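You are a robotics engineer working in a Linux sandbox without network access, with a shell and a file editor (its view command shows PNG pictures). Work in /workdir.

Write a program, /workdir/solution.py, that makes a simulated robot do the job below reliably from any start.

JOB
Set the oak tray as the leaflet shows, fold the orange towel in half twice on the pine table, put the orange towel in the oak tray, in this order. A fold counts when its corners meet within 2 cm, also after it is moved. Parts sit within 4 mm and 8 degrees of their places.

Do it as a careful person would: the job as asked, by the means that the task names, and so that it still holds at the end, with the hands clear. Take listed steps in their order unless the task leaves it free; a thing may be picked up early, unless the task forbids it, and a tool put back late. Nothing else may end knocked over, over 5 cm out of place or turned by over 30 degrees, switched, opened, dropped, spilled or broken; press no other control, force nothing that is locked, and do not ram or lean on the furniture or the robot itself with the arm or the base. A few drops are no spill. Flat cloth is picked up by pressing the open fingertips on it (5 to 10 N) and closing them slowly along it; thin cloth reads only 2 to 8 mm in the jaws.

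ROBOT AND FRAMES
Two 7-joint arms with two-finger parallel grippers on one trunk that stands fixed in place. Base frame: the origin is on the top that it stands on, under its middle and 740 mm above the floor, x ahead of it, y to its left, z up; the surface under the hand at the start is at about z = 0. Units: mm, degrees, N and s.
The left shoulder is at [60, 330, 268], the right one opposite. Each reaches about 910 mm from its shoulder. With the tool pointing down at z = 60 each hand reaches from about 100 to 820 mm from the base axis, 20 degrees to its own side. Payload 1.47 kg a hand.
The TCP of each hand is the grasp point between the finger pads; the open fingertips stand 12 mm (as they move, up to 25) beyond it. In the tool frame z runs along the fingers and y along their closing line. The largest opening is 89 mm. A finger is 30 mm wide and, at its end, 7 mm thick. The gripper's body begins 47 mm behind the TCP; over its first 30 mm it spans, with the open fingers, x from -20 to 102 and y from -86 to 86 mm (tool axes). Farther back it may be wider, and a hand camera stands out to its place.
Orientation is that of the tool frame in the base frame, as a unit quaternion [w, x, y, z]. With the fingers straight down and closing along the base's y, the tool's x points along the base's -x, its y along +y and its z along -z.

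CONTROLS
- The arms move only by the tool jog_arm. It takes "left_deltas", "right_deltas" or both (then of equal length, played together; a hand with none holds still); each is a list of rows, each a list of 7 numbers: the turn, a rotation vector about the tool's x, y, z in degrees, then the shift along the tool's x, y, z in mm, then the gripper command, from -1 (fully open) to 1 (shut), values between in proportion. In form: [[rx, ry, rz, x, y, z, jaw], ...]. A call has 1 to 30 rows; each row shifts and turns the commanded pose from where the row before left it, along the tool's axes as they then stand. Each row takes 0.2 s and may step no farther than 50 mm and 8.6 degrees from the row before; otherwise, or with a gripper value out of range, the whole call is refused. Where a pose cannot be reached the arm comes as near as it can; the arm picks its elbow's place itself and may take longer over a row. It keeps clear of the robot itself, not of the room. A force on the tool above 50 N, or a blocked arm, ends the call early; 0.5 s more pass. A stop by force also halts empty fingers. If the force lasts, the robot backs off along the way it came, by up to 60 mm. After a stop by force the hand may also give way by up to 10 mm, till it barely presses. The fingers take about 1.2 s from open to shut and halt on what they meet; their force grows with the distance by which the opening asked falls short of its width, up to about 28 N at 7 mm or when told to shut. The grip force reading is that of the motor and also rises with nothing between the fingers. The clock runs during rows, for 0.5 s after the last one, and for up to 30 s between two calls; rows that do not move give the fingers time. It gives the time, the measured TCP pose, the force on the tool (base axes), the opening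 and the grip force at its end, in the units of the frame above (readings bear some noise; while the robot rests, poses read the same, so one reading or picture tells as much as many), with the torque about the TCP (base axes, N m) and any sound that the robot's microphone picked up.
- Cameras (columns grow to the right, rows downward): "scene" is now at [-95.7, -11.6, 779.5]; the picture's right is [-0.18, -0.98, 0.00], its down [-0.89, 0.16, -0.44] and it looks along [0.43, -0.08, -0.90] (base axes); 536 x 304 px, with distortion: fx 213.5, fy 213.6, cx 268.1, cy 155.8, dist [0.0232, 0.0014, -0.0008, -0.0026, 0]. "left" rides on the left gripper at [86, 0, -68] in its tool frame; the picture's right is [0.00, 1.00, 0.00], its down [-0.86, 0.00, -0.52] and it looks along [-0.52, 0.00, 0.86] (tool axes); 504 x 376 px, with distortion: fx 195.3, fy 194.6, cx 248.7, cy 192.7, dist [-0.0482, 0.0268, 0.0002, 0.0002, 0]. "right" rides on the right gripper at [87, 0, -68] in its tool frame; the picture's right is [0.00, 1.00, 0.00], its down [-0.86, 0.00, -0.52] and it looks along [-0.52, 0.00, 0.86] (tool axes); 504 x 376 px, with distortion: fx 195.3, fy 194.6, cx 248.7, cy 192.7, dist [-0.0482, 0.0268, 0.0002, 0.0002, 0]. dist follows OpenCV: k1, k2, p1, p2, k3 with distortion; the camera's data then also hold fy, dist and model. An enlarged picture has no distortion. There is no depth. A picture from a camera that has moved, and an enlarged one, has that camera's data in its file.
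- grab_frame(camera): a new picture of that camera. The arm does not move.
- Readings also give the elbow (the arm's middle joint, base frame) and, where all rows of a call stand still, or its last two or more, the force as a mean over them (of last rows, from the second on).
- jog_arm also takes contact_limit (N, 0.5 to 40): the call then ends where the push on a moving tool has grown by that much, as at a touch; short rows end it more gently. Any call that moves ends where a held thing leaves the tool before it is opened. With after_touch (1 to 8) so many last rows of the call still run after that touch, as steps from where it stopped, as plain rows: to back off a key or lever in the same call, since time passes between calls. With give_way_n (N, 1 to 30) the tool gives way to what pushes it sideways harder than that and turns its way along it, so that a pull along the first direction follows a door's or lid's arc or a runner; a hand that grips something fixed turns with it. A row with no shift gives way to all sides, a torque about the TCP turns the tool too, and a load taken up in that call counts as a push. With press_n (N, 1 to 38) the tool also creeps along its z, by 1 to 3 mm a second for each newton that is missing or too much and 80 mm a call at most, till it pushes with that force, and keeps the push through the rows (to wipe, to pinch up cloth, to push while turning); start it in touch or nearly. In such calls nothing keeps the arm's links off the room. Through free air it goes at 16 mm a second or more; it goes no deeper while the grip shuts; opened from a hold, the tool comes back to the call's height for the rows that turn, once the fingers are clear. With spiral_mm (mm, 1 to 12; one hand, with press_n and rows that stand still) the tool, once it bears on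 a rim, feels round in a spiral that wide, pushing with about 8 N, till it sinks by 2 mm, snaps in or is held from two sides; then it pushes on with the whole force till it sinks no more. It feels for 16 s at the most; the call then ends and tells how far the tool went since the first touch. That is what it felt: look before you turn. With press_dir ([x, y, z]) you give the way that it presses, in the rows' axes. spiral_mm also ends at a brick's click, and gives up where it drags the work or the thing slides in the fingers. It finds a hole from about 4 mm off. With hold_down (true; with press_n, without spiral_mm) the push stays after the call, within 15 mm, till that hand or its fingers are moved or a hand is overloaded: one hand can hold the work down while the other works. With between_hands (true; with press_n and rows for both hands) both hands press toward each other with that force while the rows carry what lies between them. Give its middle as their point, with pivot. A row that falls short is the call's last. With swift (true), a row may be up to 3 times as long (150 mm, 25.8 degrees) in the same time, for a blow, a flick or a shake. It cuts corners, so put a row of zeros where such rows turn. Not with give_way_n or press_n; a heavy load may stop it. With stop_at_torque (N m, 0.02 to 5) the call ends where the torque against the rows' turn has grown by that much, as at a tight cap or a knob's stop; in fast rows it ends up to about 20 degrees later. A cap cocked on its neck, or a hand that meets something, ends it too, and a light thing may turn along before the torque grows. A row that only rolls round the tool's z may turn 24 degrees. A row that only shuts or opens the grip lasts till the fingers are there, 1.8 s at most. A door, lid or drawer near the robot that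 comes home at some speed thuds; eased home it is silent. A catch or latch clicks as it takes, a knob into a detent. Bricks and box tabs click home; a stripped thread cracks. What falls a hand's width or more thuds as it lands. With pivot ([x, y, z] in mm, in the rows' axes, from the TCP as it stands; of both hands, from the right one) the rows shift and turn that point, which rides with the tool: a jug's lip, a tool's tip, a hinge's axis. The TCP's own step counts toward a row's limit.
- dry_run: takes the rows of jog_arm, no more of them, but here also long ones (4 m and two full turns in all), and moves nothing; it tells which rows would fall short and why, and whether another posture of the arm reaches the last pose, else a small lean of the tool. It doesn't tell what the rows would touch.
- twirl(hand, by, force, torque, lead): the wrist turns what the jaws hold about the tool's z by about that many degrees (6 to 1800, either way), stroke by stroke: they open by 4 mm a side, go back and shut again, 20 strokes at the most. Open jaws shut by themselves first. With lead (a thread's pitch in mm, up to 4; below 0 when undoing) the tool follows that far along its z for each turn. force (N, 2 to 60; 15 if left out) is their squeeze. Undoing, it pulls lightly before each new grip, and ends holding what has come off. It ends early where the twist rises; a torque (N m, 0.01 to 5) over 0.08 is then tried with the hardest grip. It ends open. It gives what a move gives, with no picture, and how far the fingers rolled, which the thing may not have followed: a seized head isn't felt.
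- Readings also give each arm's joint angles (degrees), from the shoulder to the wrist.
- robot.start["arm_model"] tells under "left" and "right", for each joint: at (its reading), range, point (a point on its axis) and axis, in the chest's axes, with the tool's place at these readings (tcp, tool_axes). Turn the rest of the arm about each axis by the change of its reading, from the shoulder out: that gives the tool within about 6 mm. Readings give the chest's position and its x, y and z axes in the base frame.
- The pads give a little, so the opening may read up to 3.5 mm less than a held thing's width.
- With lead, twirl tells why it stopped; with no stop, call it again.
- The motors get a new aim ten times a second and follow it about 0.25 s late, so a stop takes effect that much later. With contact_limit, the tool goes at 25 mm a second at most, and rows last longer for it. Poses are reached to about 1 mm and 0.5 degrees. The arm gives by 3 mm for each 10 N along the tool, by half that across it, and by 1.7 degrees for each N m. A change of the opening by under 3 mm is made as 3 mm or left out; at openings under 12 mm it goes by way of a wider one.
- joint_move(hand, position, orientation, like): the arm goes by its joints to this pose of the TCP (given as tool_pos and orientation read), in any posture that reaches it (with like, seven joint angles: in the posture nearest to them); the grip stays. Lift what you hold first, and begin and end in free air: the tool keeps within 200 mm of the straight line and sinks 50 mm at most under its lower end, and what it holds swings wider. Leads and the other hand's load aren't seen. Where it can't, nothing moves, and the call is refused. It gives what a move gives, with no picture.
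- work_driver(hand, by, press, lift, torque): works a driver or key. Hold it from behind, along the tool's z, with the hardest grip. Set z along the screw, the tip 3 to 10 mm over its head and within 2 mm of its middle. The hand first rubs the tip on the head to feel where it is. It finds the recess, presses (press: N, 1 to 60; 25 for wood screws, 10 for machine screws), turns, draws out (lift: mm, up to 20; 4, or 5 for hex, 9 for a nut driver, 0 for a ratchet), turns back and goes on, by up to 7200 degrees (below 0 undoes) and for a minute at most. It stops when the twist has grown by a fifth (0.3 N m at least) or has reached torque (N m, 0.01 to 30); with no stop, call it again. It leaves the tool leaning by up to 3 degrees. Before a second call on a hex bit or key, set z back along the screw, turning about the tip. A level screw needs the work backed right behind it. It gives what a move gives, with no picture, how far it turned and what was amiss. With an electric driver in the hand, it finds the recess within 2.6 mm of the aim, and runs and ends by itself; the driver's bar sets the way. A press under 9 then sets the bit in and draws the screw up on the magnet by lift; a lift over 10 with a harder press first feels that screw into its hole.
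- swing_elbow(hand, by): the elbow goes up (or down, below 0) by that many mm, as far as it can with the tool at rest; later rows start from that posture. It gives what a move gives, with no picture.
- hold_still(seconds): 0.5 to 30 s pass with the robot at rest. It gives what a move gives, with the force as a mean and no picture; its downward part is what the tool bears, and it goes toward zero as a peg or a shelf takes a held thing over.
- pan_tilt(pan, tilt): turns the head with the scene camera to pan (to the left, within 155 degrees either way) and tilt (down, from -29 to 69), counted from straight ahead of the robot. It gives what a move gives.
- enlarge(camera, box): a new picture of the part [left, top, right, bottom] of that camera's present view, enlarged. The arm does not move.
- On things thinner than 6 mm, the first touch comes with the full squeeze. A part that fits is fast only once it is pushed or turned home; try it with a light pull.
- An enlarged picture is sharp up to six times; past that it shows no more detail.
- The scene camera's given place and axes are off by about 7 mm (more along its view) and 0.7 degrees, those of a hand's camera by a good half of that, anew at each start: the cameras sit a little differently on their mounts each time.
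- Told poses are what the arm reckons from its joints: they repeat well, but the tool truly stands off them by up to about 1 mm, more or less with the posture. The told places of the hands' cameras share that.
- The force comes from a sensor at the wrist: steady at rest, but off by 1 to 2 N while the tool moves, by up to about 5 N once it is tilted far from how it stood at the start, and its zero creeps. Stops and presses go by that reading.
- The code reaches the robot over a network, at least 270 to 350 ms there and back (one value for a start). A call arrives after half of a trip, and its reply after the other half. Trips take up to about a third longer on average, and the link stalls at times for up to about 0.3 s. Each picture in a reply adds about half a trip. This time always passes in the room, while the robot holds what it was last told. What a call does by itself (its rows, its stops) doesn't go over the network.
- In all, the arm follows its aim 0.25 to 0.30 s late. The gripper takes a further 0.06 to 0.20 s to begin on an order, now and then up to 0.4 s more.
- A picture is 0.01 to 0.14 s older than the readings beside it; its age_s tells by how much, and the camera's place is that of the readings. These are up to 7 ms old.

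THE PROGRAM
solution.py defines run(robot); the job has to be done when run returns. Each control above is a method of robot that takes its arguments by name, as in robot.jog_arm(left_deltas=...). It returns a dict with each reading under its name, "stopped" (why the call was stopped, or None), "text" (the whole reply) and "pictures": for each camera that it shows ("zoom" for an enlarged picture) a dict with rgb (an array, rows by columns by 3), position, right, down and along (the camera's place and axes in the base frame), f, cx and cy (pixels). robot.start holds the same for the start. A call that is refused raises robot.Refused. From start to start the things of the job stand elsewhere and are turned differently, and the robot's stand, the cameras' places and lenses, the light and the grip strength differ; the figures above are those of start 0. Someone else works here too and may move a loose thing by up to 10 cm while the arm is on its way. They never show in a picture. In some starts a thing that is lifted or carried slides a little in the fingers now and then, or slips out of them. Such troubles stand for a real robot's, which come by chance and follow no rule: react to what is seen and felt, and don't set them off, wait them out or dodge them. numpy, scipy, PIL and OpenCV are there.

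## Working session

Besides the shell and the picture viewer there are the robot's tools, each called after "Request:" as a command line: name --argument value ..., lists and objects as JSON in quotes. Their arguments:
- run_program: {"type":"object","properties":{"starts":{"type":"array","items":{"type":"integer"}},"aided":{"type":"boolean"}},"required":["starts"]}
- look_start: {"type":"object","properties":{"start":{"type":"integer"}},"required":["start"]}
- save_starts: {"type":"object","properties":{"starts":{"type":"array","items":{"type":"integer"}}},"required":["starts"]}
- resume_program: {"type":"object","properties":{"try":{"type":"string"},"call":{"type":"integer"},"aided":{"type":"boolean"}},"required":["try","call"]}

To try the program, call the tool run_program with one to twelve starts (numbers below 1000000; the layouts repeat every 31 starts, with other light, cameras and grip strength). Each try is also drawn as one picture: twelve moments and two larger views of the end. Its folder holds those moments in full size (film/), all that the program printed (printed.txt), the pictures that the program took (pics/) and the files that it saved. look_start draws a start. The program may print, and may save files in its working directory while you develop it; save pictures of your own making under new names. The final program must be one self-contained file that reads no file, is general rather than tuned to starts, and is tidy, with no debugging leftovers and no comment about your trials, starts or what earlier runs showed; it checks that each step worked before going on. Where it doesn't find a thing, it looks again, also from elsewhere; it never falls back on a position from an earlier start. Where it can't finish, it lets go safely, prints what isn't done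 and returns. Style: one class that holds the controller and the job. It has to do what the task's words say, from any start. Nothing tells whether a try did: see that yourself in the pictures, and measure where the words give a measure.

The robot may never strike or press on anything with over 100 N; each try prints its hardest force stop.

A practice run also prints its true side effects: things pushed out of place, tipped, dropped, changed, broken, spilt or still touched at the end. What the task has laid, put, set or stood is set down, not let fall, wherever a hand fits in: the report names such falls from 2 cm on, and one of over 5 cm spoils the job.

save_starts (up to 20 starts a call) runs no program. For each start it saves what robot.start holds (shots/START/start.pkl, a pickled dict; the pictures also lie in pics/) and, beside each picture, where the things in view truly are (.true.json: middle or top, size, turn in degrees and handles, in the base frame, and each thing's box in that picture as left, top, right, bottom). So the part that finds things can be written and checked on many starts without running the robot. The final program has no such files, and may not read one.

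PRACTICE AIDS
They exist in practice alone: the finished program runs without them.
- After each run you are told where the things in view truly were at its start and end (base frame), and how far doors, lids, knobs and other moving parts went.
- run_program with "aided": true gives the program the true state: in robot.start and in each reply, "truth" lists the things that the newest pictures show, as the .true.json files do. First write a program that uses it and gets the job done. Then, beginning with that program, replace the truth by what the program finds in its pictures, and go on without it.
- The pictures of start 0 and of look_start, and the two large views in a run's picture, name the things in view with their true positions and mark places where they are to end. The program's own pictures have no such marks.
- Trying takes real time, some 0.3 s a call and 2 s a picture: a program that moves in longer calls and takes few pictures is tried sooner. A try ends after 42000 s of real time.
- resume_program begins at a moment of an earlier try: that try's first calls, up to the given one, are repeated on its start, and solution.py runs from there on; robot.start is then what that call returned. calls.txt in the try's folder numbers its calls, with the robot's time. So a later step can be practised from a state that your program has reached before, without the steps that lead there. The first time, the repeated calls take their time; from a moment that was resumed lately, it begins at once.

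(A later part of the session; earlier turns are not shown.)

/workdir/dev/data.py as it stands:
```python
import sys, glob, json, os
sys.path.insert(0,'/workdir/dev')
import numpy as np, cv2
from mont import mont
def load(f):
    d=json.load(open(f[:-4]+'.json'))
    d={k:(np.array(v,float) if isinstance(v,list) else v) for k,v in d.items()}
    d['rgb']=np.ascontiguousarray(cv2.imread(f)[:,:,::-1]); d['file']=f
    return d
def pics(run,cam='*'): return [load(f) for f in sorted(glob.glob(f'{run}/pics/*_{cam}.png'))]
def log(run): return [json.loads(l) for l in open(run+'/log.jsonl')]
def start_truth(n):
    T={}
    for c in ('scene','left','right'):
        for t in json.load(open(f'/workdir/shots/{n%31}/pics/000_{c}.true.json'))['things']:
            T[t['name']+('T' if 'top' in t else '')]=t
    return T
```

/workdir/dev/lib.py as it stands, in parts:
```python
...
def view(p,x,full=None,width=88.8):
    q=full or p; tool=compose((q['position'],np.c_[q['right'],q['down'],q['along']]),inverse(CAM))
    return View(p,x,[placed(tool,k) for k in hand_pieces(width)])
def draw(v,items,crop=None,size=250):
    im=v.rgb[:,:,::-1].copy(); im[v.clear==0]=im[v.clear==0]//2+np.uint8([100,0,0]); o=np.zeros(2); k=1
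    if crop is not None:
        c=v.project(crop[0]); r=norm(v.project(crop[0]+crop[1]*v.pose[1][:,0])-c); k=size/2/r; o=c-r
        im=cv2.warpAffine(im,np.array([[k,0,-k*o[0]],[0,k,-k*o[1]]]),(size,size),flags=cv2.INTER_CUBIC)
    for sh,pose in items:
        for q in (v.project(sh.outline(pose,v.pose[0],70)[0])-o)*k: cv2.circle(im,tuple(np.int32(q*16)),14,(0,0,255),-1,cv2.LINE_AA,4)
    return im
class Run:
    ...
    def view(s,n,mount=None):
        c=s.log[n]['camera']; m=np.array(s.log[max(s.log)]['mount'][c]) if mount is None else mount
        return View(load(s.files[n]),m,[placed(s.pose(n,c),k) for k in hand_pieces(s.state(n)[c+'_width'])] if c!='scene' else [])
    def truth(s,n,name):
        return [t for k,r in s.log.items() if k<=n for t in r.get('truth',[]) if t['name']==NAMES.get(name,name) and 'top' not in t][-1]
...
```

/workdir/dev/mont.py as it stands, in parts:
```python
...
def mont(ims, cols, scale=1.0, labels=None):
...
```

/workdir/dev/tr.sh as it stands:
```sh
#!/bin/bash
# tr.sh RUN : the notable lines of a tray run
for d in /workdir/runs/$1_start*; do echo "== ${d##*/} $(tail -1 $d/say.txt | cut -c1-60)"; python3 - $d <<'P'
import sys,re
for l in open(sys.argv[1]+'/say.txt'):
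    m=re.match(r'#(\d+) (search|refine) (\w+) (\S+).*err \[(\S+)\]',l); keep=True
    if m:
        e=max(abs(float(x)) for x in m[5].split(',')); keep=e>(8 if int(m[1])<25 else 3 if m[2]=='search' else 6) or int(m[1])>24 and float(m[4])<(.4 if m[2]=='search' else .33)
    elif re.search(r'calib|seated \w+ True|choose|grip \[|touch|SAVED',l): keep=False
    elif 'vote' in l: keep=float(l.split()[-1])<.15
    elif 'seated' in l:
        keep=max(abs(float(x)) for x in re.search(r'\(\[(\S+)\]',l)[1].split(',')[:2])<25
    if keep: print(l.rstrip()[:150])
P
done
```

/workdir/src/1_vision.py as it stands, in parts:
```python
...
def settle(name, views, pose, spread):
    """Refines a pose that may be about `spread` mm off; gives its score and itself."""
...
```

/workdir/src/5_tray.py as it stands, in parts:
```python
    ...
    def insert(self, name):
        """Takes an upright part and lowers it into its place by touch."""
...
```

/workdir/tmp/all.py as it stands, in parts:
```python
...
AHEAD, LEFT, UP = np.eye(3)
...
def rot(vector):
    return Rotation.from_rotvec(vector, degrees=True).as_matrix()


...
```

Request:
run_program --starts '[1,22,12,5,29,26]' --aided true

```text
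start 1: the program ran to its end; ended at 430 s after 203 calls; force stops 0; side effects: none; picture: runs/036_start1/film.png
truly, at the start (base frame, mm): oak tray middle [559.0, -214.0, 12.0], turned -173.0 degrees; teal miniature middle [345.0, 41.0, 44.0], turned 90.0 degrees; pink miniature middle [345.0, 97.0, 44.0], turned 90.0 degrees; yellow miniature middle [384.0, -15.0, 44.0], turned 66.0 degrees; stoneware crock middle [412.0, 70.0, 27.0], turned 48.0 degrees; wide cork middle [351.0, -110.0, 19.0], turned 14.0 degrees; china dish middle [325.0, -304.0, 20.0], turned 166.0 degrees; olive soap tablet middle [316.0, -204.0, 19.0], turned -160.0 degrees; orange towel middle [513.0, 199.0, 23.0], its own corners [[543.0, 273.0, 4.0], [405.0, 214.0, 11.0], [570.0, 122.0, 3.0], [539.0, 265.0, 58.0]], 26% lying open; pine table top [340.0, -60.0, 0.0], turned -90.0 degrees; oak tray top [597.0, -209.0, 6.0], turned -173.0 degrees; toiletries board middle [345.0, -100.0, 4.0], turned 90.0 degrees; oak tray leaflet middle [175.0, -18.0, 133.0], turned 89.0 degrees; yellow t-shirt middle [606.0, -492.0, 31.0], its own corners (two of the hem, then the upper outer ends) [[574.0, -503.0, 9.0], [600.0, -510.0, 1.0], [664.0, -578.0, 1.0], [579.0, -392.0, 2.0]], the middle of its top edge [649.0, -475.0, 2.0], 22% lying open
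truly, at the end (base frame, mm): oak tray middle [559.0, -214.0, 12.0], turned -173.0 degrees; teal miniature middle [473.0, -252.0, 42.0], turned 127.0 degrees; pink miniature middle [478.0, -293.0, 42.0], turned 128.0 degrees; yellow miniature middle [482.0, -331.0, 42.0], turned 73.0 degrees; stoneware crock middle [468.0, -205.0, 29.0], turned 84.0 degrees; wide cork middle [469.0, -205.0, 54.0], turned 50.0 degrees; china dish middle [459.0, -132.0, 18.0], turned -173.0 degrees; olive soap tablet middle [458.0, -132.0, 31.0], turned -173.0 degrees; orange towel middle [513.0, 199.0, 23.0], its own corners [[543.0, 273.0, 4.0], [405.0, 214.0, 11.0], [570.0, 122.0, 3.0], [539.0, 265.0, 58.0]], 26% lying open; pine table top [340.0, -60.0, 0.0], turned -90.0 degrees; oak tray top [597.0, -209.0, 6.0], turned -173.0 degrees; yellow t-shirt middle [606.0, -492.0, 31.0], its own corners (two of the hem, then the upper outer ends) [[574.0, -503.0, 9.0], [600.0, -510.0, 1.0], [664.0, -578.0, 1.0], [579.0, -392.0, 2.0]], the middle of its top edge [649.0, -475.0, 2.0], 22% lying open
Trying again: the crock has moved
Trying again: the crock has moved

start 22: the program ran to its end; ended at 687 s after 321 calls; force stops 0; side effects: none; picture: runs/036_start22/film.png
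truly, at the start (base frame, mm): oak tray middle [562.0, -158.0, 12.0], turned -91.0 degrees; teal miniature middle [345.0, 42.0, 44.0], turned 66.0 degrees; pink miniature middle [345.0, 147.0, 44.0], turned 90.0 degrees; yellow miniature middle [435.0, 61.0, 14.0], turned -90.0 degrees; stoneware crock middle [355.0, -36.0, 31.0], turned -160.0 degrees; wide cork middle [345.0, -100.0, 19.0], turned 90.0 degrees; china dish middle [328.0, -251.0, 20.0], turned 123.0 degrees; olive soap tablet middle [345.0, -164.0, 19.0], turned 90.0 degrees; orange towel middle [621.0, 236.0, 21.0], its own corners [[634.0, 300.0, 3.0], [510.0, 225.0, 12.0], [694.0, 163.0, 3.0], [642.0, 301.0, 65.0]], 29% lying open; pine table top [340.0, -10.0, 0.0], turned -90.0 degrees; oak tray top [563.0, -120.0, 6.0], turned -91.0 degrees; yellow t-shirt middle [606.0, -441.0, 31.0], its own corners (two of the hem, then the upper outer ends) [[574.0, -453.0, 9.0], [600.0, -460.0, 1.0], [664.0, -528.0, 1.0], [579.0, -342.0, 2.0]], the middle of its top edge [650.0, -425.0, 2.0], 22% lying open; oak tray leaflet middle [175.0, 23.0, 133.0], turned 93.0 degrees; toiletries board middle [345.0, -50.0, 4.0], turned 90.0 degrees
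truly, at the end (base frame, mm): oak tray middle [562.0, -159.0, 12.0], turned -91.0 degrees; teal miniature middle [590.0, -249.0, 42.0], turned 60.0 degrees; pink miniature middle [628.0, -251.0, 42.0], turned 92.0 degrees; yellow miniature middle [668.0, -252.0, 42.0], turned -4.0 degrees; stoneware crock middle [541.0, -249.0, 29.0], turned 176.0 degrees; wide cork middle [542.0, -249.0, 54.0], turned 89.0 degrees; china dish middle [469.0, -248.0, 18.0], turned 89.0 degrees; olive soap tablet middle [469.0, -247.0, 31.0], turned 89.0 degrees; orange towel middle [621.0, 236.0, 21.0], its own corners [[634.0, 300.0, 3.0], [510.0, 225.0, 12.0], [694.0, 163.0, 3.0], [642.0, 301.0, 65.0]], 29% lying open; pine table top [340.0, -10.0, 0.0], turned -90.0 degrees; oak tray top [563.0, -121.0, 6.0], turned -91.0 degrees; yellow t-shirt middle [606.0, -441.0, 31.0], its own corners (two of the hem, then the upper outer ends) [[574.0, -453.0, 9.0], [600.0, -460.0, 1.0], [664.0, -528.0, 1.0], [579.0, -342.0, 2.0]], the middle of its top edge [650.0, -425.0, 2.0], 22% lying open
Trying again: the cork is not to be seen

start 12: the program ran to its end; ended at 886 s after 428 calls; force stops 0; side effects: none; picture: runs/036_start12/film.png
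truly, at the start (base frame, mm): oak tray middle [573.0, -149.0, 12.0], turned 89.0 degrees; teal miniature middle [437.0, 41.0, 14.0], turned 88.0 degrees; pink miniature middle [372.0, 213.0, 14.0], turned -1.0 degrees; yellow miniature middle [345.0, 35.0, 44.0], turned 90.0 degrees; stoneware crock middle [345.0, -30.0, 31.0], turned 90.0 degrees; wide cork middle [418.0, 107.0, 11.0], turned -75.0 degrees; china dish middle [311.0, -276.0, 19.0], turned -45.0 degrees; olive soap tablet middle [312.0, -110.0, 19.0], turned -143.0 degrees; orange towel middle [633.0, 265.0, 23.0], its own corners [[617.0, 337.0, 3.0], [528.0, 230.0, 15.0], [718.0, 216.0, 3.0], [637.0, 337.0, 79.0]], 29% lying open; pine table top [340.0, -10.0, 0.0], turned -90.0 degrees; oak tray top [572.0, -187.0, 6.0], turned 89.0 degrees; toiletries board middle [345.0, -50.0, 4.0], turned 90.0 degrees; oak tray leaflet middle [168.0, 2.0, 133.0], turned 90.0 degrees
truly, at the end (base frame, mm): oak tray middle [573.0, -147.0, 12.0], turned 89.0 degrees; teal miniature middle [545.0, -56.0, 42.0], turned 26.0 degrees; pink miniature middle [507.0, -55.0, 42.0], turned 7.0 degrees; yellow miniature middle [467.0, -55.0, 42.0], turned 88.0 degrees; stoneware crock middle [594.0, -57.0, 29.0], turned 89.0 degrees; wide cork middle [594.0, -57.0, 55.0], turned -106.0 degrees; china dish middle [665.0, -58.0, 18.0], turned -91.0 degrees; olive soap tablet middle [665.0, -57.0, 31.0], turned -91.0 degrees; orange towel middle [633.0, 265.0, 23.0], its own corners [[617.0, 337.0, 3.0], [528.0, 230.0, 15.0], [718.0, 216.0, 3.0], [637.0, 337.0, 79.0]], 29% lying open; pine table top [340.0, -10.0, 0.0], turned -90.0 degrees; oak tray top [572.0, -185.0, 6.0], turned 89.0 degrees; toiletries board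 middle [345.0, -50.0, 4.0], turned 90.0 degrees; oak tray leaflet middle [168.0, 2.0, 133.0], turned 90.0 degrees
Trying again: stopped in row 5 (right hand): the held thing left the tool; the commanded pose is now the measured one
Trying again: the crock is not to be seen
Trying again: the crock is not to be seen

start 5: the program ran to its end; ended at 526 s after 240 calls; force stops 0; side effects: none; picture: runs/036_start5/film.png
truly, at the start (base frame, mm): oak tray middle [569.0, -144.0, 12.0], turned 89.0 degrees; teal miniature middle [431.0, 93.0, 14.0], turned -89.0 degrees; pink miniature middle [380.0, 156.0, 44.0], turned 86.0 degrees; yellow miniature middle [340.0, 47.0, 44.0], turned -149.0 degrees; stoneware crock middle [345.0, -30.0, 31.0], turned 90.0 degrees; wide cork middle [373.0, -104.0, 19.0], turned 78.0 degrees; china dish middle [344.0, -228.0, 20.0], turned 90.0 degrees; olive soap tablet middle [345.0, -164.0, 19.0], turned 90.0 degrees; orange towel middle [573.0, 240.0, 20.0], its own corners [[547.0, 307.0, 3.0], [467.0, 192.0, 15.0], [664.0, 199.0, 3.0], [645.0, 289.0, 10.0]], 30% lying open; pine table top [340.0, -10.0, 0.0], turned -90.0 degrees; oak tray top [568.0, -182.0, 6.0], turned 89.0 degrees; toiletries board middle [345.0, -50.0, 4.0], turned 90.0 degrees; oak tray leaflet middle [163.0, -8.0, 133.0], turned 89.0 degrees
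truly, at the end (base frame, mm): oak tray middle [569.0, -142.0, 12.0], turned 89.0 degrees; teal miniature middle [542.0, -51.0, 42.0], turned 126.0 degrees; pink miniature middle [504.0, -50.0, 42.0], turned 85.0 degrees; yellow miniature middle [465.0, -49.0, 42.0], turned -177.0 degrees; stoneware crock middle [592.0, -52.0, 29.0], turned 58.0 degrees; wide cork middle [593.0, -51.0, 55.0], turned 76.0 degrees; china dish middle [663.0, -54.0, 18.0], turned -92.0 degrees; olive soap tablet middle [662.0, -53.0, 31.0], turned 88.0 degrees; orange towel middle [573.0, 240.0, 20.0], its own corners [[547.0, 307.0, 3.0], [467.0, 192.0, 15.0], [664.0, 199.0, 3.0], [645.0, 289.0, 10.0]], 30% lying open; pine table top [340.0, -10.0, 0.0], turned -90.0 degrees; oak tray top [568.0, -180.0, 6.0], turned 89.0 degrees; yellow t-shirt middle [606.0, -441.0, 31.0], its own corners (two of the hem, then the upper outer ends) [[574.0, -453.0, 9.0], [600.0, -460.0, 1.0], [664.0, -528.0, 1.0], [579.0, -342.0, 2.0]], the middle of its top edge [650.0, -425.0, 2.0], 22% lying open; slate holder middle [620.0, -410.0, -147.0], turned -90.0 degrees
Trying again: stopped in row 16 (right hand): the arm was blocked (upper arm on something outside); the commanded pose is now the measured one
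Trying again: stopped in row 2 (right hand): the arm was blocked (upper arm on something outside); the commanded pose is now the measured one
Trying again: stopped in row 2 (right hand): the arm was blocked (upper arm on something outside); the commanded pose is now the measured one
Trying again: stopped in row 1 (right hand): the arm was blocked (upper arm on something outside); the commanded pose is now the measured one
Trying again: a pose is out of reach
Trying again: a pose is out of reach

start 29: the program ran to its end; ended at 406 s after 190 calls; force stops 0; side effects: none; picture: runs/036_start29/film.png
truly, at the start (base frame, mm): oak tray middle [552.0, -166.0, 12.0], turned -2.0 degrees; teal miniature middle [412.0, 88.0, 36.0], turned 23.0 degrees; pink miniature middle [376.0, 142.0, 44.0], turned -88.0 degrees; yellow miniature middle [421.0, 14.0, 36.0], turned -95.0 degrees; stoneware crock middle [354.0, 2.0, 31.0], turned -165.0 degrees; wide cork middle [363.0, -106.0, 19.0], turned -21.0 degrees; china dish middle [342.0, -267.0, 20.0], turned -51.0 degrees; olive soap tablet middle [289.0, -165.0, 15.0], turned 0.0 degrees; orange towel middle [655.0, 301.0, 16.0], its own corners [[621.0, 361.0, 3.0], [557.0, 232.0, 15.0], [748.0, 266.0, -12.0], [697.0, 391.0, 3.0]], 33% lying open; pine table top [340.0, -10.0, 0.0], turned -90.0 degrees; oak tray top [514.0, -164.0, 6.0], turned -2.0 degrees; toiletries board middle [345.0, -50.0, 4.0], turned 90.0 degrees; oak tray leaflet middle [170.0, 20.0, 133.0], turned 90.0 degrees; yellow t-shirt middle [606.0, -441.0, 31.0], its own corners (two of the hem, then the upper outer ends) [[574.0, -453.0, 9.0], [600.0, -460.0, 1.0], [664.0, -528.0, 1.0], [579.0, -342.0, 2.0]], the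 middle of its top edge [650.0, -425.0, 2.0], 22% lying open
truly, at the end (base frame, mm): oak tray middle [553.0, -166.0, 12.0], turned -2.0 degrees; teal miniature middle [645.0, -139.0, 42.0], turned 51.0 degrees; pink miniature middle [645.0, -101.0, 42.0], turned -60.0 degrees; yellow miniature middle [647.0, -62.0, 42.0], turned -97.0 degrees; stoneware crock middle [643.0, -188.0, 29.0], turned -138.0 degrees; wide cork middle [644.0, -188.0, 55.0], turned 8.0 degrees; china dish middle [640.0, -262.0, 18.0], turned -2.0 degrees; olive soap tablet middle [638.0, -261.0, 31.0], turned -2.0 degrees; orange towel middle [655.0, 301.0, 16.0], its own corners [[621.0, 361.0, 3.0], [557.0, 232.0, 15.0], [748.0, 266.0, -12.0], [697.0, 391.0, 3.0]], 33% lying open; pine table top [340.0, -10.0, 0.0], turned -90.0 degrees; oak tray top [515.0, -164.0, 6.0], turned -2.0 degrees; yellow t-shirt middle [606.0, -441.0, 31.0], its own corners (two of the hem, then the upper outer ends) [[574.0, -453.0, 9.0], [600.0, -460.0, 1.0], [664.0, -528.0, 1.0], [579.0, -342.0, 2.0]], the middle of its top edge [650.0, -425.0, 2.0], 22% lying open

start 26: the program ran to its end; ended at 528 s after 233 calls; force stops 0; side effects: none; picture: runs/036_start26/film.png
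truly, at the start (base frame, mm): oak tray middle [572.0, -280.0, 12.0], turned 94.0 degrees; teal miniature middle [345.0, -9.0, 44.0], turned 90.0 degrees; pink miniature middle [334.0, 67.0, 44.0], turned -172.0 degrees; yellow miniature middle [408.0, 4.0, 36.0], turned -87.0 degrees; stoneware crock middle [328.0, -136.0, 31.0], turned -160.0 degrees; wide cork middle [397.0, -72.0, 15.0], turned 176.0 degrees; china dish middle [357.0, -378.0, 19.0], turned 119.0 degrees; olive soap tablet middle [345.0, -264.0, 19.0], turned 90.0 degrees; orange towel middle [610.0, 153.0, 20.0], its own corners [[618.0, 221.0, 3.0], [491.0, 137.0, 12.0], [665.0, 87.0, 3.0], [683.0, 190.0, 4.0]], 31% lying open; pine table top [340.0, -110.0, 0.0], turned -90.0 degrees; oak tray top [575.0, -318.0, 6.0], turned 94.0 degrees; toiletries board middle [345.0, -150.0, 4.0], turned 90.0 degrees; oak tray leaflet middle [175.0, -27.0, 133.0], turned 91.0 degrees
truly, at the end (base frame, mm): oak tray middle [567.0, -278.0, 12.0], turned 95.0 degrees; teal miniature middle [530.0, -191.0, 42.0], turned 96.0 degrees; pink miniature middle [492.0, -194.0, 42.0], turned -166.0 degrees; yellow miniature middle [453.0, -198.0, 42.0], turned -81.0 degrees; stoneware crock middle [580.0, -187.0, 29.0], turned -148.0 degrees; wide cork middle [580.0, -187.0, 55.0], turned -176.0 degrees; china dish middle [651.0, -181.0, 18.0], turned 95.0 degrees; olive soap tablet middle [651.0, -181.0, 31.0], turned 95.0 degrees; orange towel middle [610.0, 153.0, 20.0], its own corners [[618.0, 221.0, 3.0], [491.0, 137.0, 12.0], [665.0, 87.0, 3.0], [683.0, 190.0, 4.0]], 31% lying open; pine table top [340.0, -110.0, 0.0], turned -90.0 degrees; oak tray top [570.0, -316.0, 6.0], turned 95.0 degrees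; yellow t-shirt middle [606.0, -542.0, 31.0], its own corners (two of the hem, then the upper outer ends) [[574.0, -553.0, 9.0], [600.0, -560.0, 1.0], [664.0, -628.0, 1.0], [579.0, -442.0, 2.0]], the middle of its top edge [649.0, -525.0, 2.0], 22% lying open; toiletries board middle [345.0, -150.0, 4.0], turned 90.0 degrees
Trying again: the dish does not go in
```

```bash
cd /workdir; dev/tr.sh 036 | head -60
```

```text
== 036_start1 #203 SAVED tray
#95 SETBACK the crock has moved
#103 SETBACK the crock has moved
== 036_start12 #428 DEV STOP
#192 TEXT jog_arm [stopped in row 5 (right hand): the held thing left the tool; the commanded pose is now the measured one]
#192 SETBACK stopped in row 5 (right hand): the held thing left the tool; the commanded pose is now the measured one
#238 vote .05
#242 search crock .24 ([593,-59,36] y-89 t90) err [-1.0,-2.0,7.1]  0
#246 search crock .23 ([602,-57,32] y-29 t90) err [7.7,.20,3.4]  0
#259 search crock .12 ([255,-102,17.9] y120 t90) err [-339,-45,-11.1]  0
#263 search crock .13 ([276,-162,17.8] y-90 t90) err [-318,-105,-11.2]  0
#267 search crock .13 ([274,-104,31] y60 t90) err [-320,-47,1.8]  0
#280 search crock .15 ([504,-39,33] y59 t90) err [-90,18.1,4.3]  0
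#284 search crock .24 ([599,-64,26.1] y-60 t90) err [5.3,-6.6,-2.9]  0
#288 search crock .24 ([596,-59,34] y-30 t90) err [2.4,-1.8,5.0]  0
#301 search crock -.06 ([278,151,12.2] y118 t90) err [-316,208,-16.8]  0
#301 SETBACK the crock is not to be seen
#305 search crock .15 ([278,127,15.5] y-90 t90) err [-316,184,-13.5]  0
#309 search crock .13 ([280,126,16.9] y-117 t90) err [-314,184,-12.1]  0
#322 search crock .17 ([555,-47,17.4] y-0 t90) err [-39,9.8,-11.6]  0
#326 search crock .26 ([600,-74,17.8] y-60 t90) err [6.2,-17.2,-11.2]  0
#330 search crock .26 ([605,-70,21.4] y-60 t90) err [11.3,-13.4,-7.6]  0
#343 search crock .16 ([565,-74,20.2] y149 t90) err [-29.4,-17.3,-8.8]  0
#347 search crock .22 ([595,-59,19.5] y30 t90) err [.90,-2.4,-9.5]  0
#351 search crock .23 ([604,-57,23.1] y0 t90) err [9.8,-.40,-5.9]  0
#364 search crock .15 ([504,-39,34] y59 t90) err [-90,18.1,4.7]  0
#364 SETBACK the crock is not to be seen
#368 search crock .23 ([597,-58,34] y-30 t90) err [2.9,-.80,5.0]  0
#372 search crock .22 ([582,-37,25.2] y60 t90) err [-12.2,19.8,-3.8]  0
#385 search crock .16 ([560,-74,15.9] y30 t90) err [-34,-17.1,-13.1]  0
#389 search crock .22 ([594,-57,20.0] y30 t90) err [.30,-.30,-9.0]  0
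#393 search crock .22 ([604,-57,22.5] y0 t90) err [10.2,-.10,-6.5]  0
#406 search crock .12 ([257,-106,16.5] y120 t90) err [-337,-50,-12.5]  0
#410 search crock .13 ([272,-171,21.6] y-119 t90) err [-322,-114,-7.4]  0
#414 search crock .13 ([266,-182,22.0] y-90 t90) err [-328,-125,-7.0]  0
#428 search crock .16 ([602,-50,19.4] y30 t90) err [8.4,7.4,-9.6]  0
#428 SETBACK the crock is not to be seen
#428 DEV STOP
== 036_start22 #321 SAVED tray
#26 search leaflet .36 ([178,21.8,.00] y3 t0) err [3.3,-1.2] -.03 0
#26 search cork .33 ([346,-100,18.7] y0 t0) err [.70,-.30,-.30]  0
#26 search dish .24 ([670,-575,19.9] y83 t15) err [342,-324,-.10] -40 0
#137 search cork .36 ([345,-100,20.0] y0 t0) err [-.00,.30,1.0]  0
#141 search cork .35 ([345,-100,19.9] y0 t0) err [-.20,.40,.90]  0
#154 search cork .24 ([684,-264,17.6] y0 t0) err [339,-164,-1.4]  0
#158 search cork .15 ([651,-281,15.5] y0 t0) err [306,-181,-3.5]  0
#162 search cork .15 ([610,-326,11.9] y0 t0) err [266,-226,-7.1]  0
#176 search cork .20 ([568,-349,8.6] y0 t0) err [223,-249,-10.4]  0
#180 search cork .17 ([567,-354,-.53] y0 t0) err [222,-254,-19.5]  0
#184 search cork .17 ([567,-355,.87] y0 t0) err [222,-255,-18.1]  0
#198 search cork .14 ([669,-432,19.4] y0 t0) err [324,-332,.40]  0
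#198 SETBACK the cork is not to be seen
#202 search cork .15 ([677,-449,5.1] y0 t0) err [332,-349,-13.9]  0
#206 search cork .15 ([669,-394,13.3] y0 t0) err [324,-294,-5.7]  0
#219 search cork .35 ([345,-100,18.5] y0 t0) err [.30,-.40,-.50]  0
#223 search cork .37 ([345,-100,19.6] y0 t0) err [.00,.20,.60]  0
#248 search cork .36 ([542,-249,55] y-1 t0) err [-.10,-.90,.90]  0
#252 search cork .37 ([542,-249,55] y-1 t0) err [-.10,-.80,.80]  0
#256 search dish .15 ([617,-570,11.4] y90 t0) err [289,-319,-8.6] -33 0
#260 search dish .17 ([709,-496,9.6] y1 t0) err [381,-245,-10.4] -32 0
```

```bash
cd /workdir; dev/tr.sh 036 | sed -n '61,100p' | cut -c1-140; grep -B9 -m1 "upper arm" runs/036_start5/say.txt | cut -c1-130; grep -B12 -m1 "does not go" runs/036_start26/say.txt | cut -c1-130; grep -B5 "has moved" runs/036_start1/say.txt | cut -c1-130; grep -h vote runs/036*/say.txt | cut -d' ' -f3 | tr '\n' ' '
```

```text
#273 search dish .36 ([329,-251,19.9] y124 t0) err [1.0,-.10,-.10] .69 0
#318 vote .12
== 036_start26 #233 SAVED tray
#91 search teal .53 ([538,-192,46] y4 t0) err [.90,-1.3,3.9]  0
#116 search cork .52 ([398,-71,18.4] y-1 t25) err [.60,.70,3.4]  25
#163 seated dish False ([3.5,6.6,6.8] y2 t9)
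#175 SETBACK the dish does not go in
== 036_start29 #190 SAVED tray
#154 refine tray .28 ([553,-167,-3.2] y-3 t0) err [.30,-.80] -1.0 0
#188 vote .14
== 036_start5 #240 DEV STOP
#182 TIGHT right 3.2 ([670,-68,150] y-63 t180)
#212 vote .07
#216 search crock .26 ([593,-56,31] y0 t0) err [.50,-3.8,2.2]  0
#220 search crock .25 ([601,-66,16.6] y30 t90) err [8.9,-14.2,-12.4]  0
#233 search crock .12 ([696,-652,23.4] y-30 t90) err [104,-600,-5.6]  0
#233 TIGHT right -30 ([696,-667,150] y-88 t180)
#234 TEXT jog_arm [right hand out of reach, approached as far as the arm can: row 16 (row 16: the arm is stretched; short by 10.0 mm and 0.0
#234 SETBACK stopped in row 16 (right hand): the arm was blocked (upper arm on something outside); the commanded pose is no
#234 TIGHT right -26.3 ([696,-667,150] y-88 t180)
#235 TEXT jog_arm [right hand out of reach, approached as far as the arm can: row 2 (row 2: the arm is stretched; short by 13.0 mm and 1.0 d
#235 SETBACK stopped in row 2 (right hand): the arm was blocked (upper arm on something outside); the commanded pose is now
#235 TIGHT right -29.2 ([696,-667,150] y-88 t180)
#236 TEXT jog_arm [right hand out of reach, approached as far as the arm can: row 2 (row 2: the arm is stretched; short by 10.0 mm and 1.0 d
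#236 SETBACK stopped in row 2 (right hand): the arm was blocked (upper arm on something outside); the commanded pose is now
#236 TIGHT right -31 ([696,-667,150] y-88 t180)
#237 TEXT jog_arm [right hand out of reach, approached as far as the arm can: row 1 (row 1: the arm is stretched; short by 12.0 mm and 1.0 d
#237 SETBACK stopped in row 1 (right hand): the arm was blocked (upper arm on something outside); the commanded pose is now
#237 TIGHT right -33 ([696,-667,150] y-88 t180)
#238 TEXT jog_arm [right hand out of reach, approached as far as the arm can: row 1 (row 1: the arm is stretched; short by 13.0 mm and 1.0 d
#238 SETBACK a pose is out of reach
#238 TIGHT right -26.9 ([696,-667,150] y-88 t180)
#239 TEXT jog_arm [right hand out of reach, approached as far as the arm can: row 1 (row 1: the arm is stretched; short by 13.0 mm and 1.0 d
#239 SETBACK a pose is out of reach
#239 TIGHT right -28.5 ([696,-667,150] y-88 t180)
#240 TEXT jog_arm [right hand out of reach, approached as far as the arm can: row 1 (row 1: the arm is stretched; short by 11.0 mm and 1.0 d
#240 SETBACK a pose is out of reach
#240 DEV STOP
#212 vote .53
#212 vote .07
#212 vote .71
#212 vote .46
#212 vote .76
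#216 search crock .26 ([593,-56,31] y0 t0) err [.50,-3.8,2.2]  0
#220 search crock .25 ([601,-66,16.6] y30 t90) err [8.9,-14.2,-12.4]  0
#233 search crock .12 ([696,-652,23.4] y-30 t90) err [104,-600,-5.6]  0
#233 TIGHT right -30 ([696,-667,150] y-88 t180)
#234 TEXT jog_arm [right hand out of reach, approached as far as the arm can: row 16 (row 16: the arm is stretched; short by 10.0 
#157 touch r [653.0, -179.3, 48.8] [-2.1,-7.1,7.3]
#163 search dish .68 ([651,-180,24.8] y96 t9) err [.20,.30,.80] .53 9
#163 seated dish False ([3.5,6.6,6.8] y2 t9)
#163 choose dish right ([655,-179,49] y5 t171) 54 ([658,-183,43] y4 t180)
#165 refine dish .72 [-.16,-.62,.00] .04 err [.00,-.30,.80] .25 9
#167 refine dish .73 [.16,-.29,.00] .00 err [.30,-.00,.80] .50 9
#169 grip [r,54,27.0]
#171 refine tray .54 ([568,-281,-1.6] y96 t0) err [-.00,-1.7] .96 0
#173 touch r [658.7, -182.5, 56.9] [-.50,-.20,.30]
#174 touch r [659.2, -182.5, 56.4] [-2.6,-.60,7.7]
#175 TEXT jog_arm [the right tool went since the first touch: [4.8, 3.9, -1.3]]
#175 touch r [664.2, -178.5, 55.2] [-.50,1.8,4.9]
#175 SETBACK the dish does not go in
#88 seated teal True ([-.35,-.15,.60] y-150 t0)
#92 search crock .69 ([413,69,26.0] y0 t11) err [.50,-.70,-.00]  10
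#92 seated crock False ([20.9,-279,-3.0] y173 t11)
#92 choose crock right ([417,69,49] y-130 t169) 45 ([467,-205,52] y-94 t180)
#95 refine crock .35 [-.80,-.18,.00] .40 err [-.30,-.90,-.00]  10
#95 SETBACK the crock has moved
#100 search crock .67 ([413,70,25.9] y-0 t11) err [.60,-.40,-.10]  10
#100 seated crock False ([20.8,-280,-3.1] y173 t11)
#100 choose crock right ([417,69,49] y-131 t169) 45 ([467,-205,52] y-94 t180)
#103 refine crock .35 [-.72,-.45,.00] .03 err [-.10,-.80,-.10]  10
#103 SETBACK the crock has moved
.22 .64 .63 .22 .63 .62 .15 .66 .49 .76 .48 .57 .52 .05 .70 .59 .72 .23 .61 .53 .24 .12 .68 .31 .42 .46 .47 .23 .40 .44 .55 .45 .25 .40 .72 .48 .19 .67 .66 .58 .17 .62 .64 .14 .60 .59 .79 .47 .56 .53 .07 .71 .46 .76 
```

```bash
cd /workdir; rm -f tmp/v.png; grep -E "calib|search|touch|TEXT|refine tray|choose dish" runs/036_start26/say.txt | awk -F'[# ]' '$2<160 && ($2>24 || /calib|tray|crock/)' | cut -c1-110; python3 - <<'E'
import sys; sys.path.insert(0,'dev')
from lib import *
R=Run('036_start5')
for n in (232,234,237,238): r=R.log[n]; print(r['right_tool_pos'],r['right_elbow'],r['right_joint angles'])
R=Run('036_start22'); t=R.truth(26,'dish'); P=(np.array(t['centre']),rot(UP*t['yaw']))
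ks=[k for k in R.files if 2<k<=26 and R.log[k]['camera']=='right']; print(settle('dish',[R.view(k) for k in ks],P,3)[0])
ims=[draw(R.view(k),[],(P[0],90),300) for k in ks[3:5]]
cv2.imwrite('tmp/v.png',mont([cv2.resize(cv2.imread(sorted(glob.glob('runs/036_start5/film/*'))[-1]),(800,600)),np.vstack(ims)],2,1)[:,:1100])
E
```

```text
#24 calib [1.4,.02,-4.9,-.22,.18,.07]
#24 calib [-1.3,5.7,.12,-.04,.10,.45]
#24 search tray .53 ([571,-281,1.3] y94 t0) err [-.60,-.90] -.29 0
#24 search crock .63 ([328,-135,31] y0 t0) err [-.10,.60,.40]  0
#28 search tray .50 ([572,-281,1.5] y94 t0) err [-.30,-.60] -.27 0
#32 search yellow .75 ([408,3.8,38] y0 t0) err [-.00,-.20,1.6]  0
#40 refine tray .55 ([571,-280,-1.4] y94 t0) err [-1.3,-.30] -.04 0
#42 touch r [458.7, -195.5, 77.6] [-.30,-.70,.50]
#43 touch r [459.6, -196.5, 76.4] [-2.3,-3.7,7.4]
#44 TEXT jog_arm [the right tool went since the first touch: [-1.3, -1.1, -9.7],stopped in row 7 (right hand):
#44 touch r [458.3, -197.5, 66.6] [-.20,-.20,.60]
#50 search yellow .58 ([460,-197,44] y4 t0) err [.60,.00,2.0]  0
#54 search pink .73 ([334,67,46] y0 t0) err [.40,-.20,1.7]  0
#62 refine tray .58 ([571,-280,-1.0] y94 t0) err [-.70,-.30] -.00 0
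#64 touch r [497.6, -193.1, 76.0] [.20,-1.3,.30]
#65 touch r [498.7, -192.8, 65.9] [-2.3,-3.3,7.9]
#71 search pink .62 ([499,-194,44] y4 t0) err [-.10,-.50,2.4]  0
#75 search teal .73 ([345,-9.2,46] y0 t0) err [.30,-.20,1.8]  0
#83 refine tray .54 ([571,-279,-1.3] y94 t0) err [-1.0,-.10] -.19 0
#85 touch r [537.1, -190.4, 67.2] [.10,-.30,.20]
#91 search teal .53 ([538,-192,46] y4 t0) err [.90,-1.3,3.9]  0
#96 search crock .70 ([328,-136,33] y0 t0) err [.40,.30,1.5]  0
#104 refine tray .60 ([571,-280,-1.3] y94 t0) err [-1.2,-1.2] -.40 0
#106 touch r [585.6, -187.2, 53.6] [.10,-.20,.30]
#112 search crock .51 ([585,-187,31] y4 t0) err [-.00,-.10,1.9]  0
#116 search cork .52 ([398,-71,18.4] y-1 t25) err [.60,.70,3.4]  25
#126 touch r [585.4, -187.3, 88.1] [.10,-.30,-.20]
#127 touch r [586.6, -186.6, 88.2] [-1.9,-.70,7.6]
#128 TEXT jog_arm [the right tool went since the first touch: [-2.7, -5.3, -3.0]]
#128 touch r [583.9, -191.8, 85.0] [4.0,1.9,7.9]
#133 touch r [584.2, -187.4, 92.1] [-.10,-.30,.80]
#134 touch r [586.1, -186.4, 91.2] [-3.5,-1.4,11.8]
#135 touch r [587.7, -186.4, 89.8] [-5.9,-1.4,23.3]
#141 search cork .44 ([589,-188,56] y4 t0) err [.50,.40,1.1]  0
#145 search dish .71 ([357,-378,20.4] y119 t9) err [.30,.30,1.4] .37 10
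#145 choose dish right ([357,-382,45] y29 t171) 54 ([658,-183,43] y4 t180)
#153 refine tray .59 ([573,-279,-1.6] y94 t0) err [.30,-1.0] .61 0
#155 touch r [657.7, -182.9, 56.7] [.80,-.40,-.10]
#156 touch r [658.2, -182.7, 55.9] [-.30,.40,5.6]
#157 TEXT jog_arm [the right tool went since the first touch: [-5.0, 3.3, -7.2]]
#157 touch r [653.0, -179.3, 48.8] [-2.1,-7.1,7.3]
[518.8, -19.0, 230.3] [145.0, -216.2, 530.2] [66.4, 19.9, -38.1, 95.6, 13.4, 69.1, 85.1]
[683.3, -614.6, 159.7] [320.0, -390.9, 399.0] [-5.9, 55.9, -40.2, 52.9, 32.9, 80.5, 48.6]
[691.6, -632.7, 163.7] [323.1, -412.2, 381.1] [-10.4, 59.5, -38.9, 44.4, 33.1, 82.9, 49.9]
[696.8, -650.8, 154.4] [323.1, -448.9, 341.0] [-18.1, 67.6, -36.3, 28.2, 33.7, 88.4, 52.6]
0.3902229866198062
```

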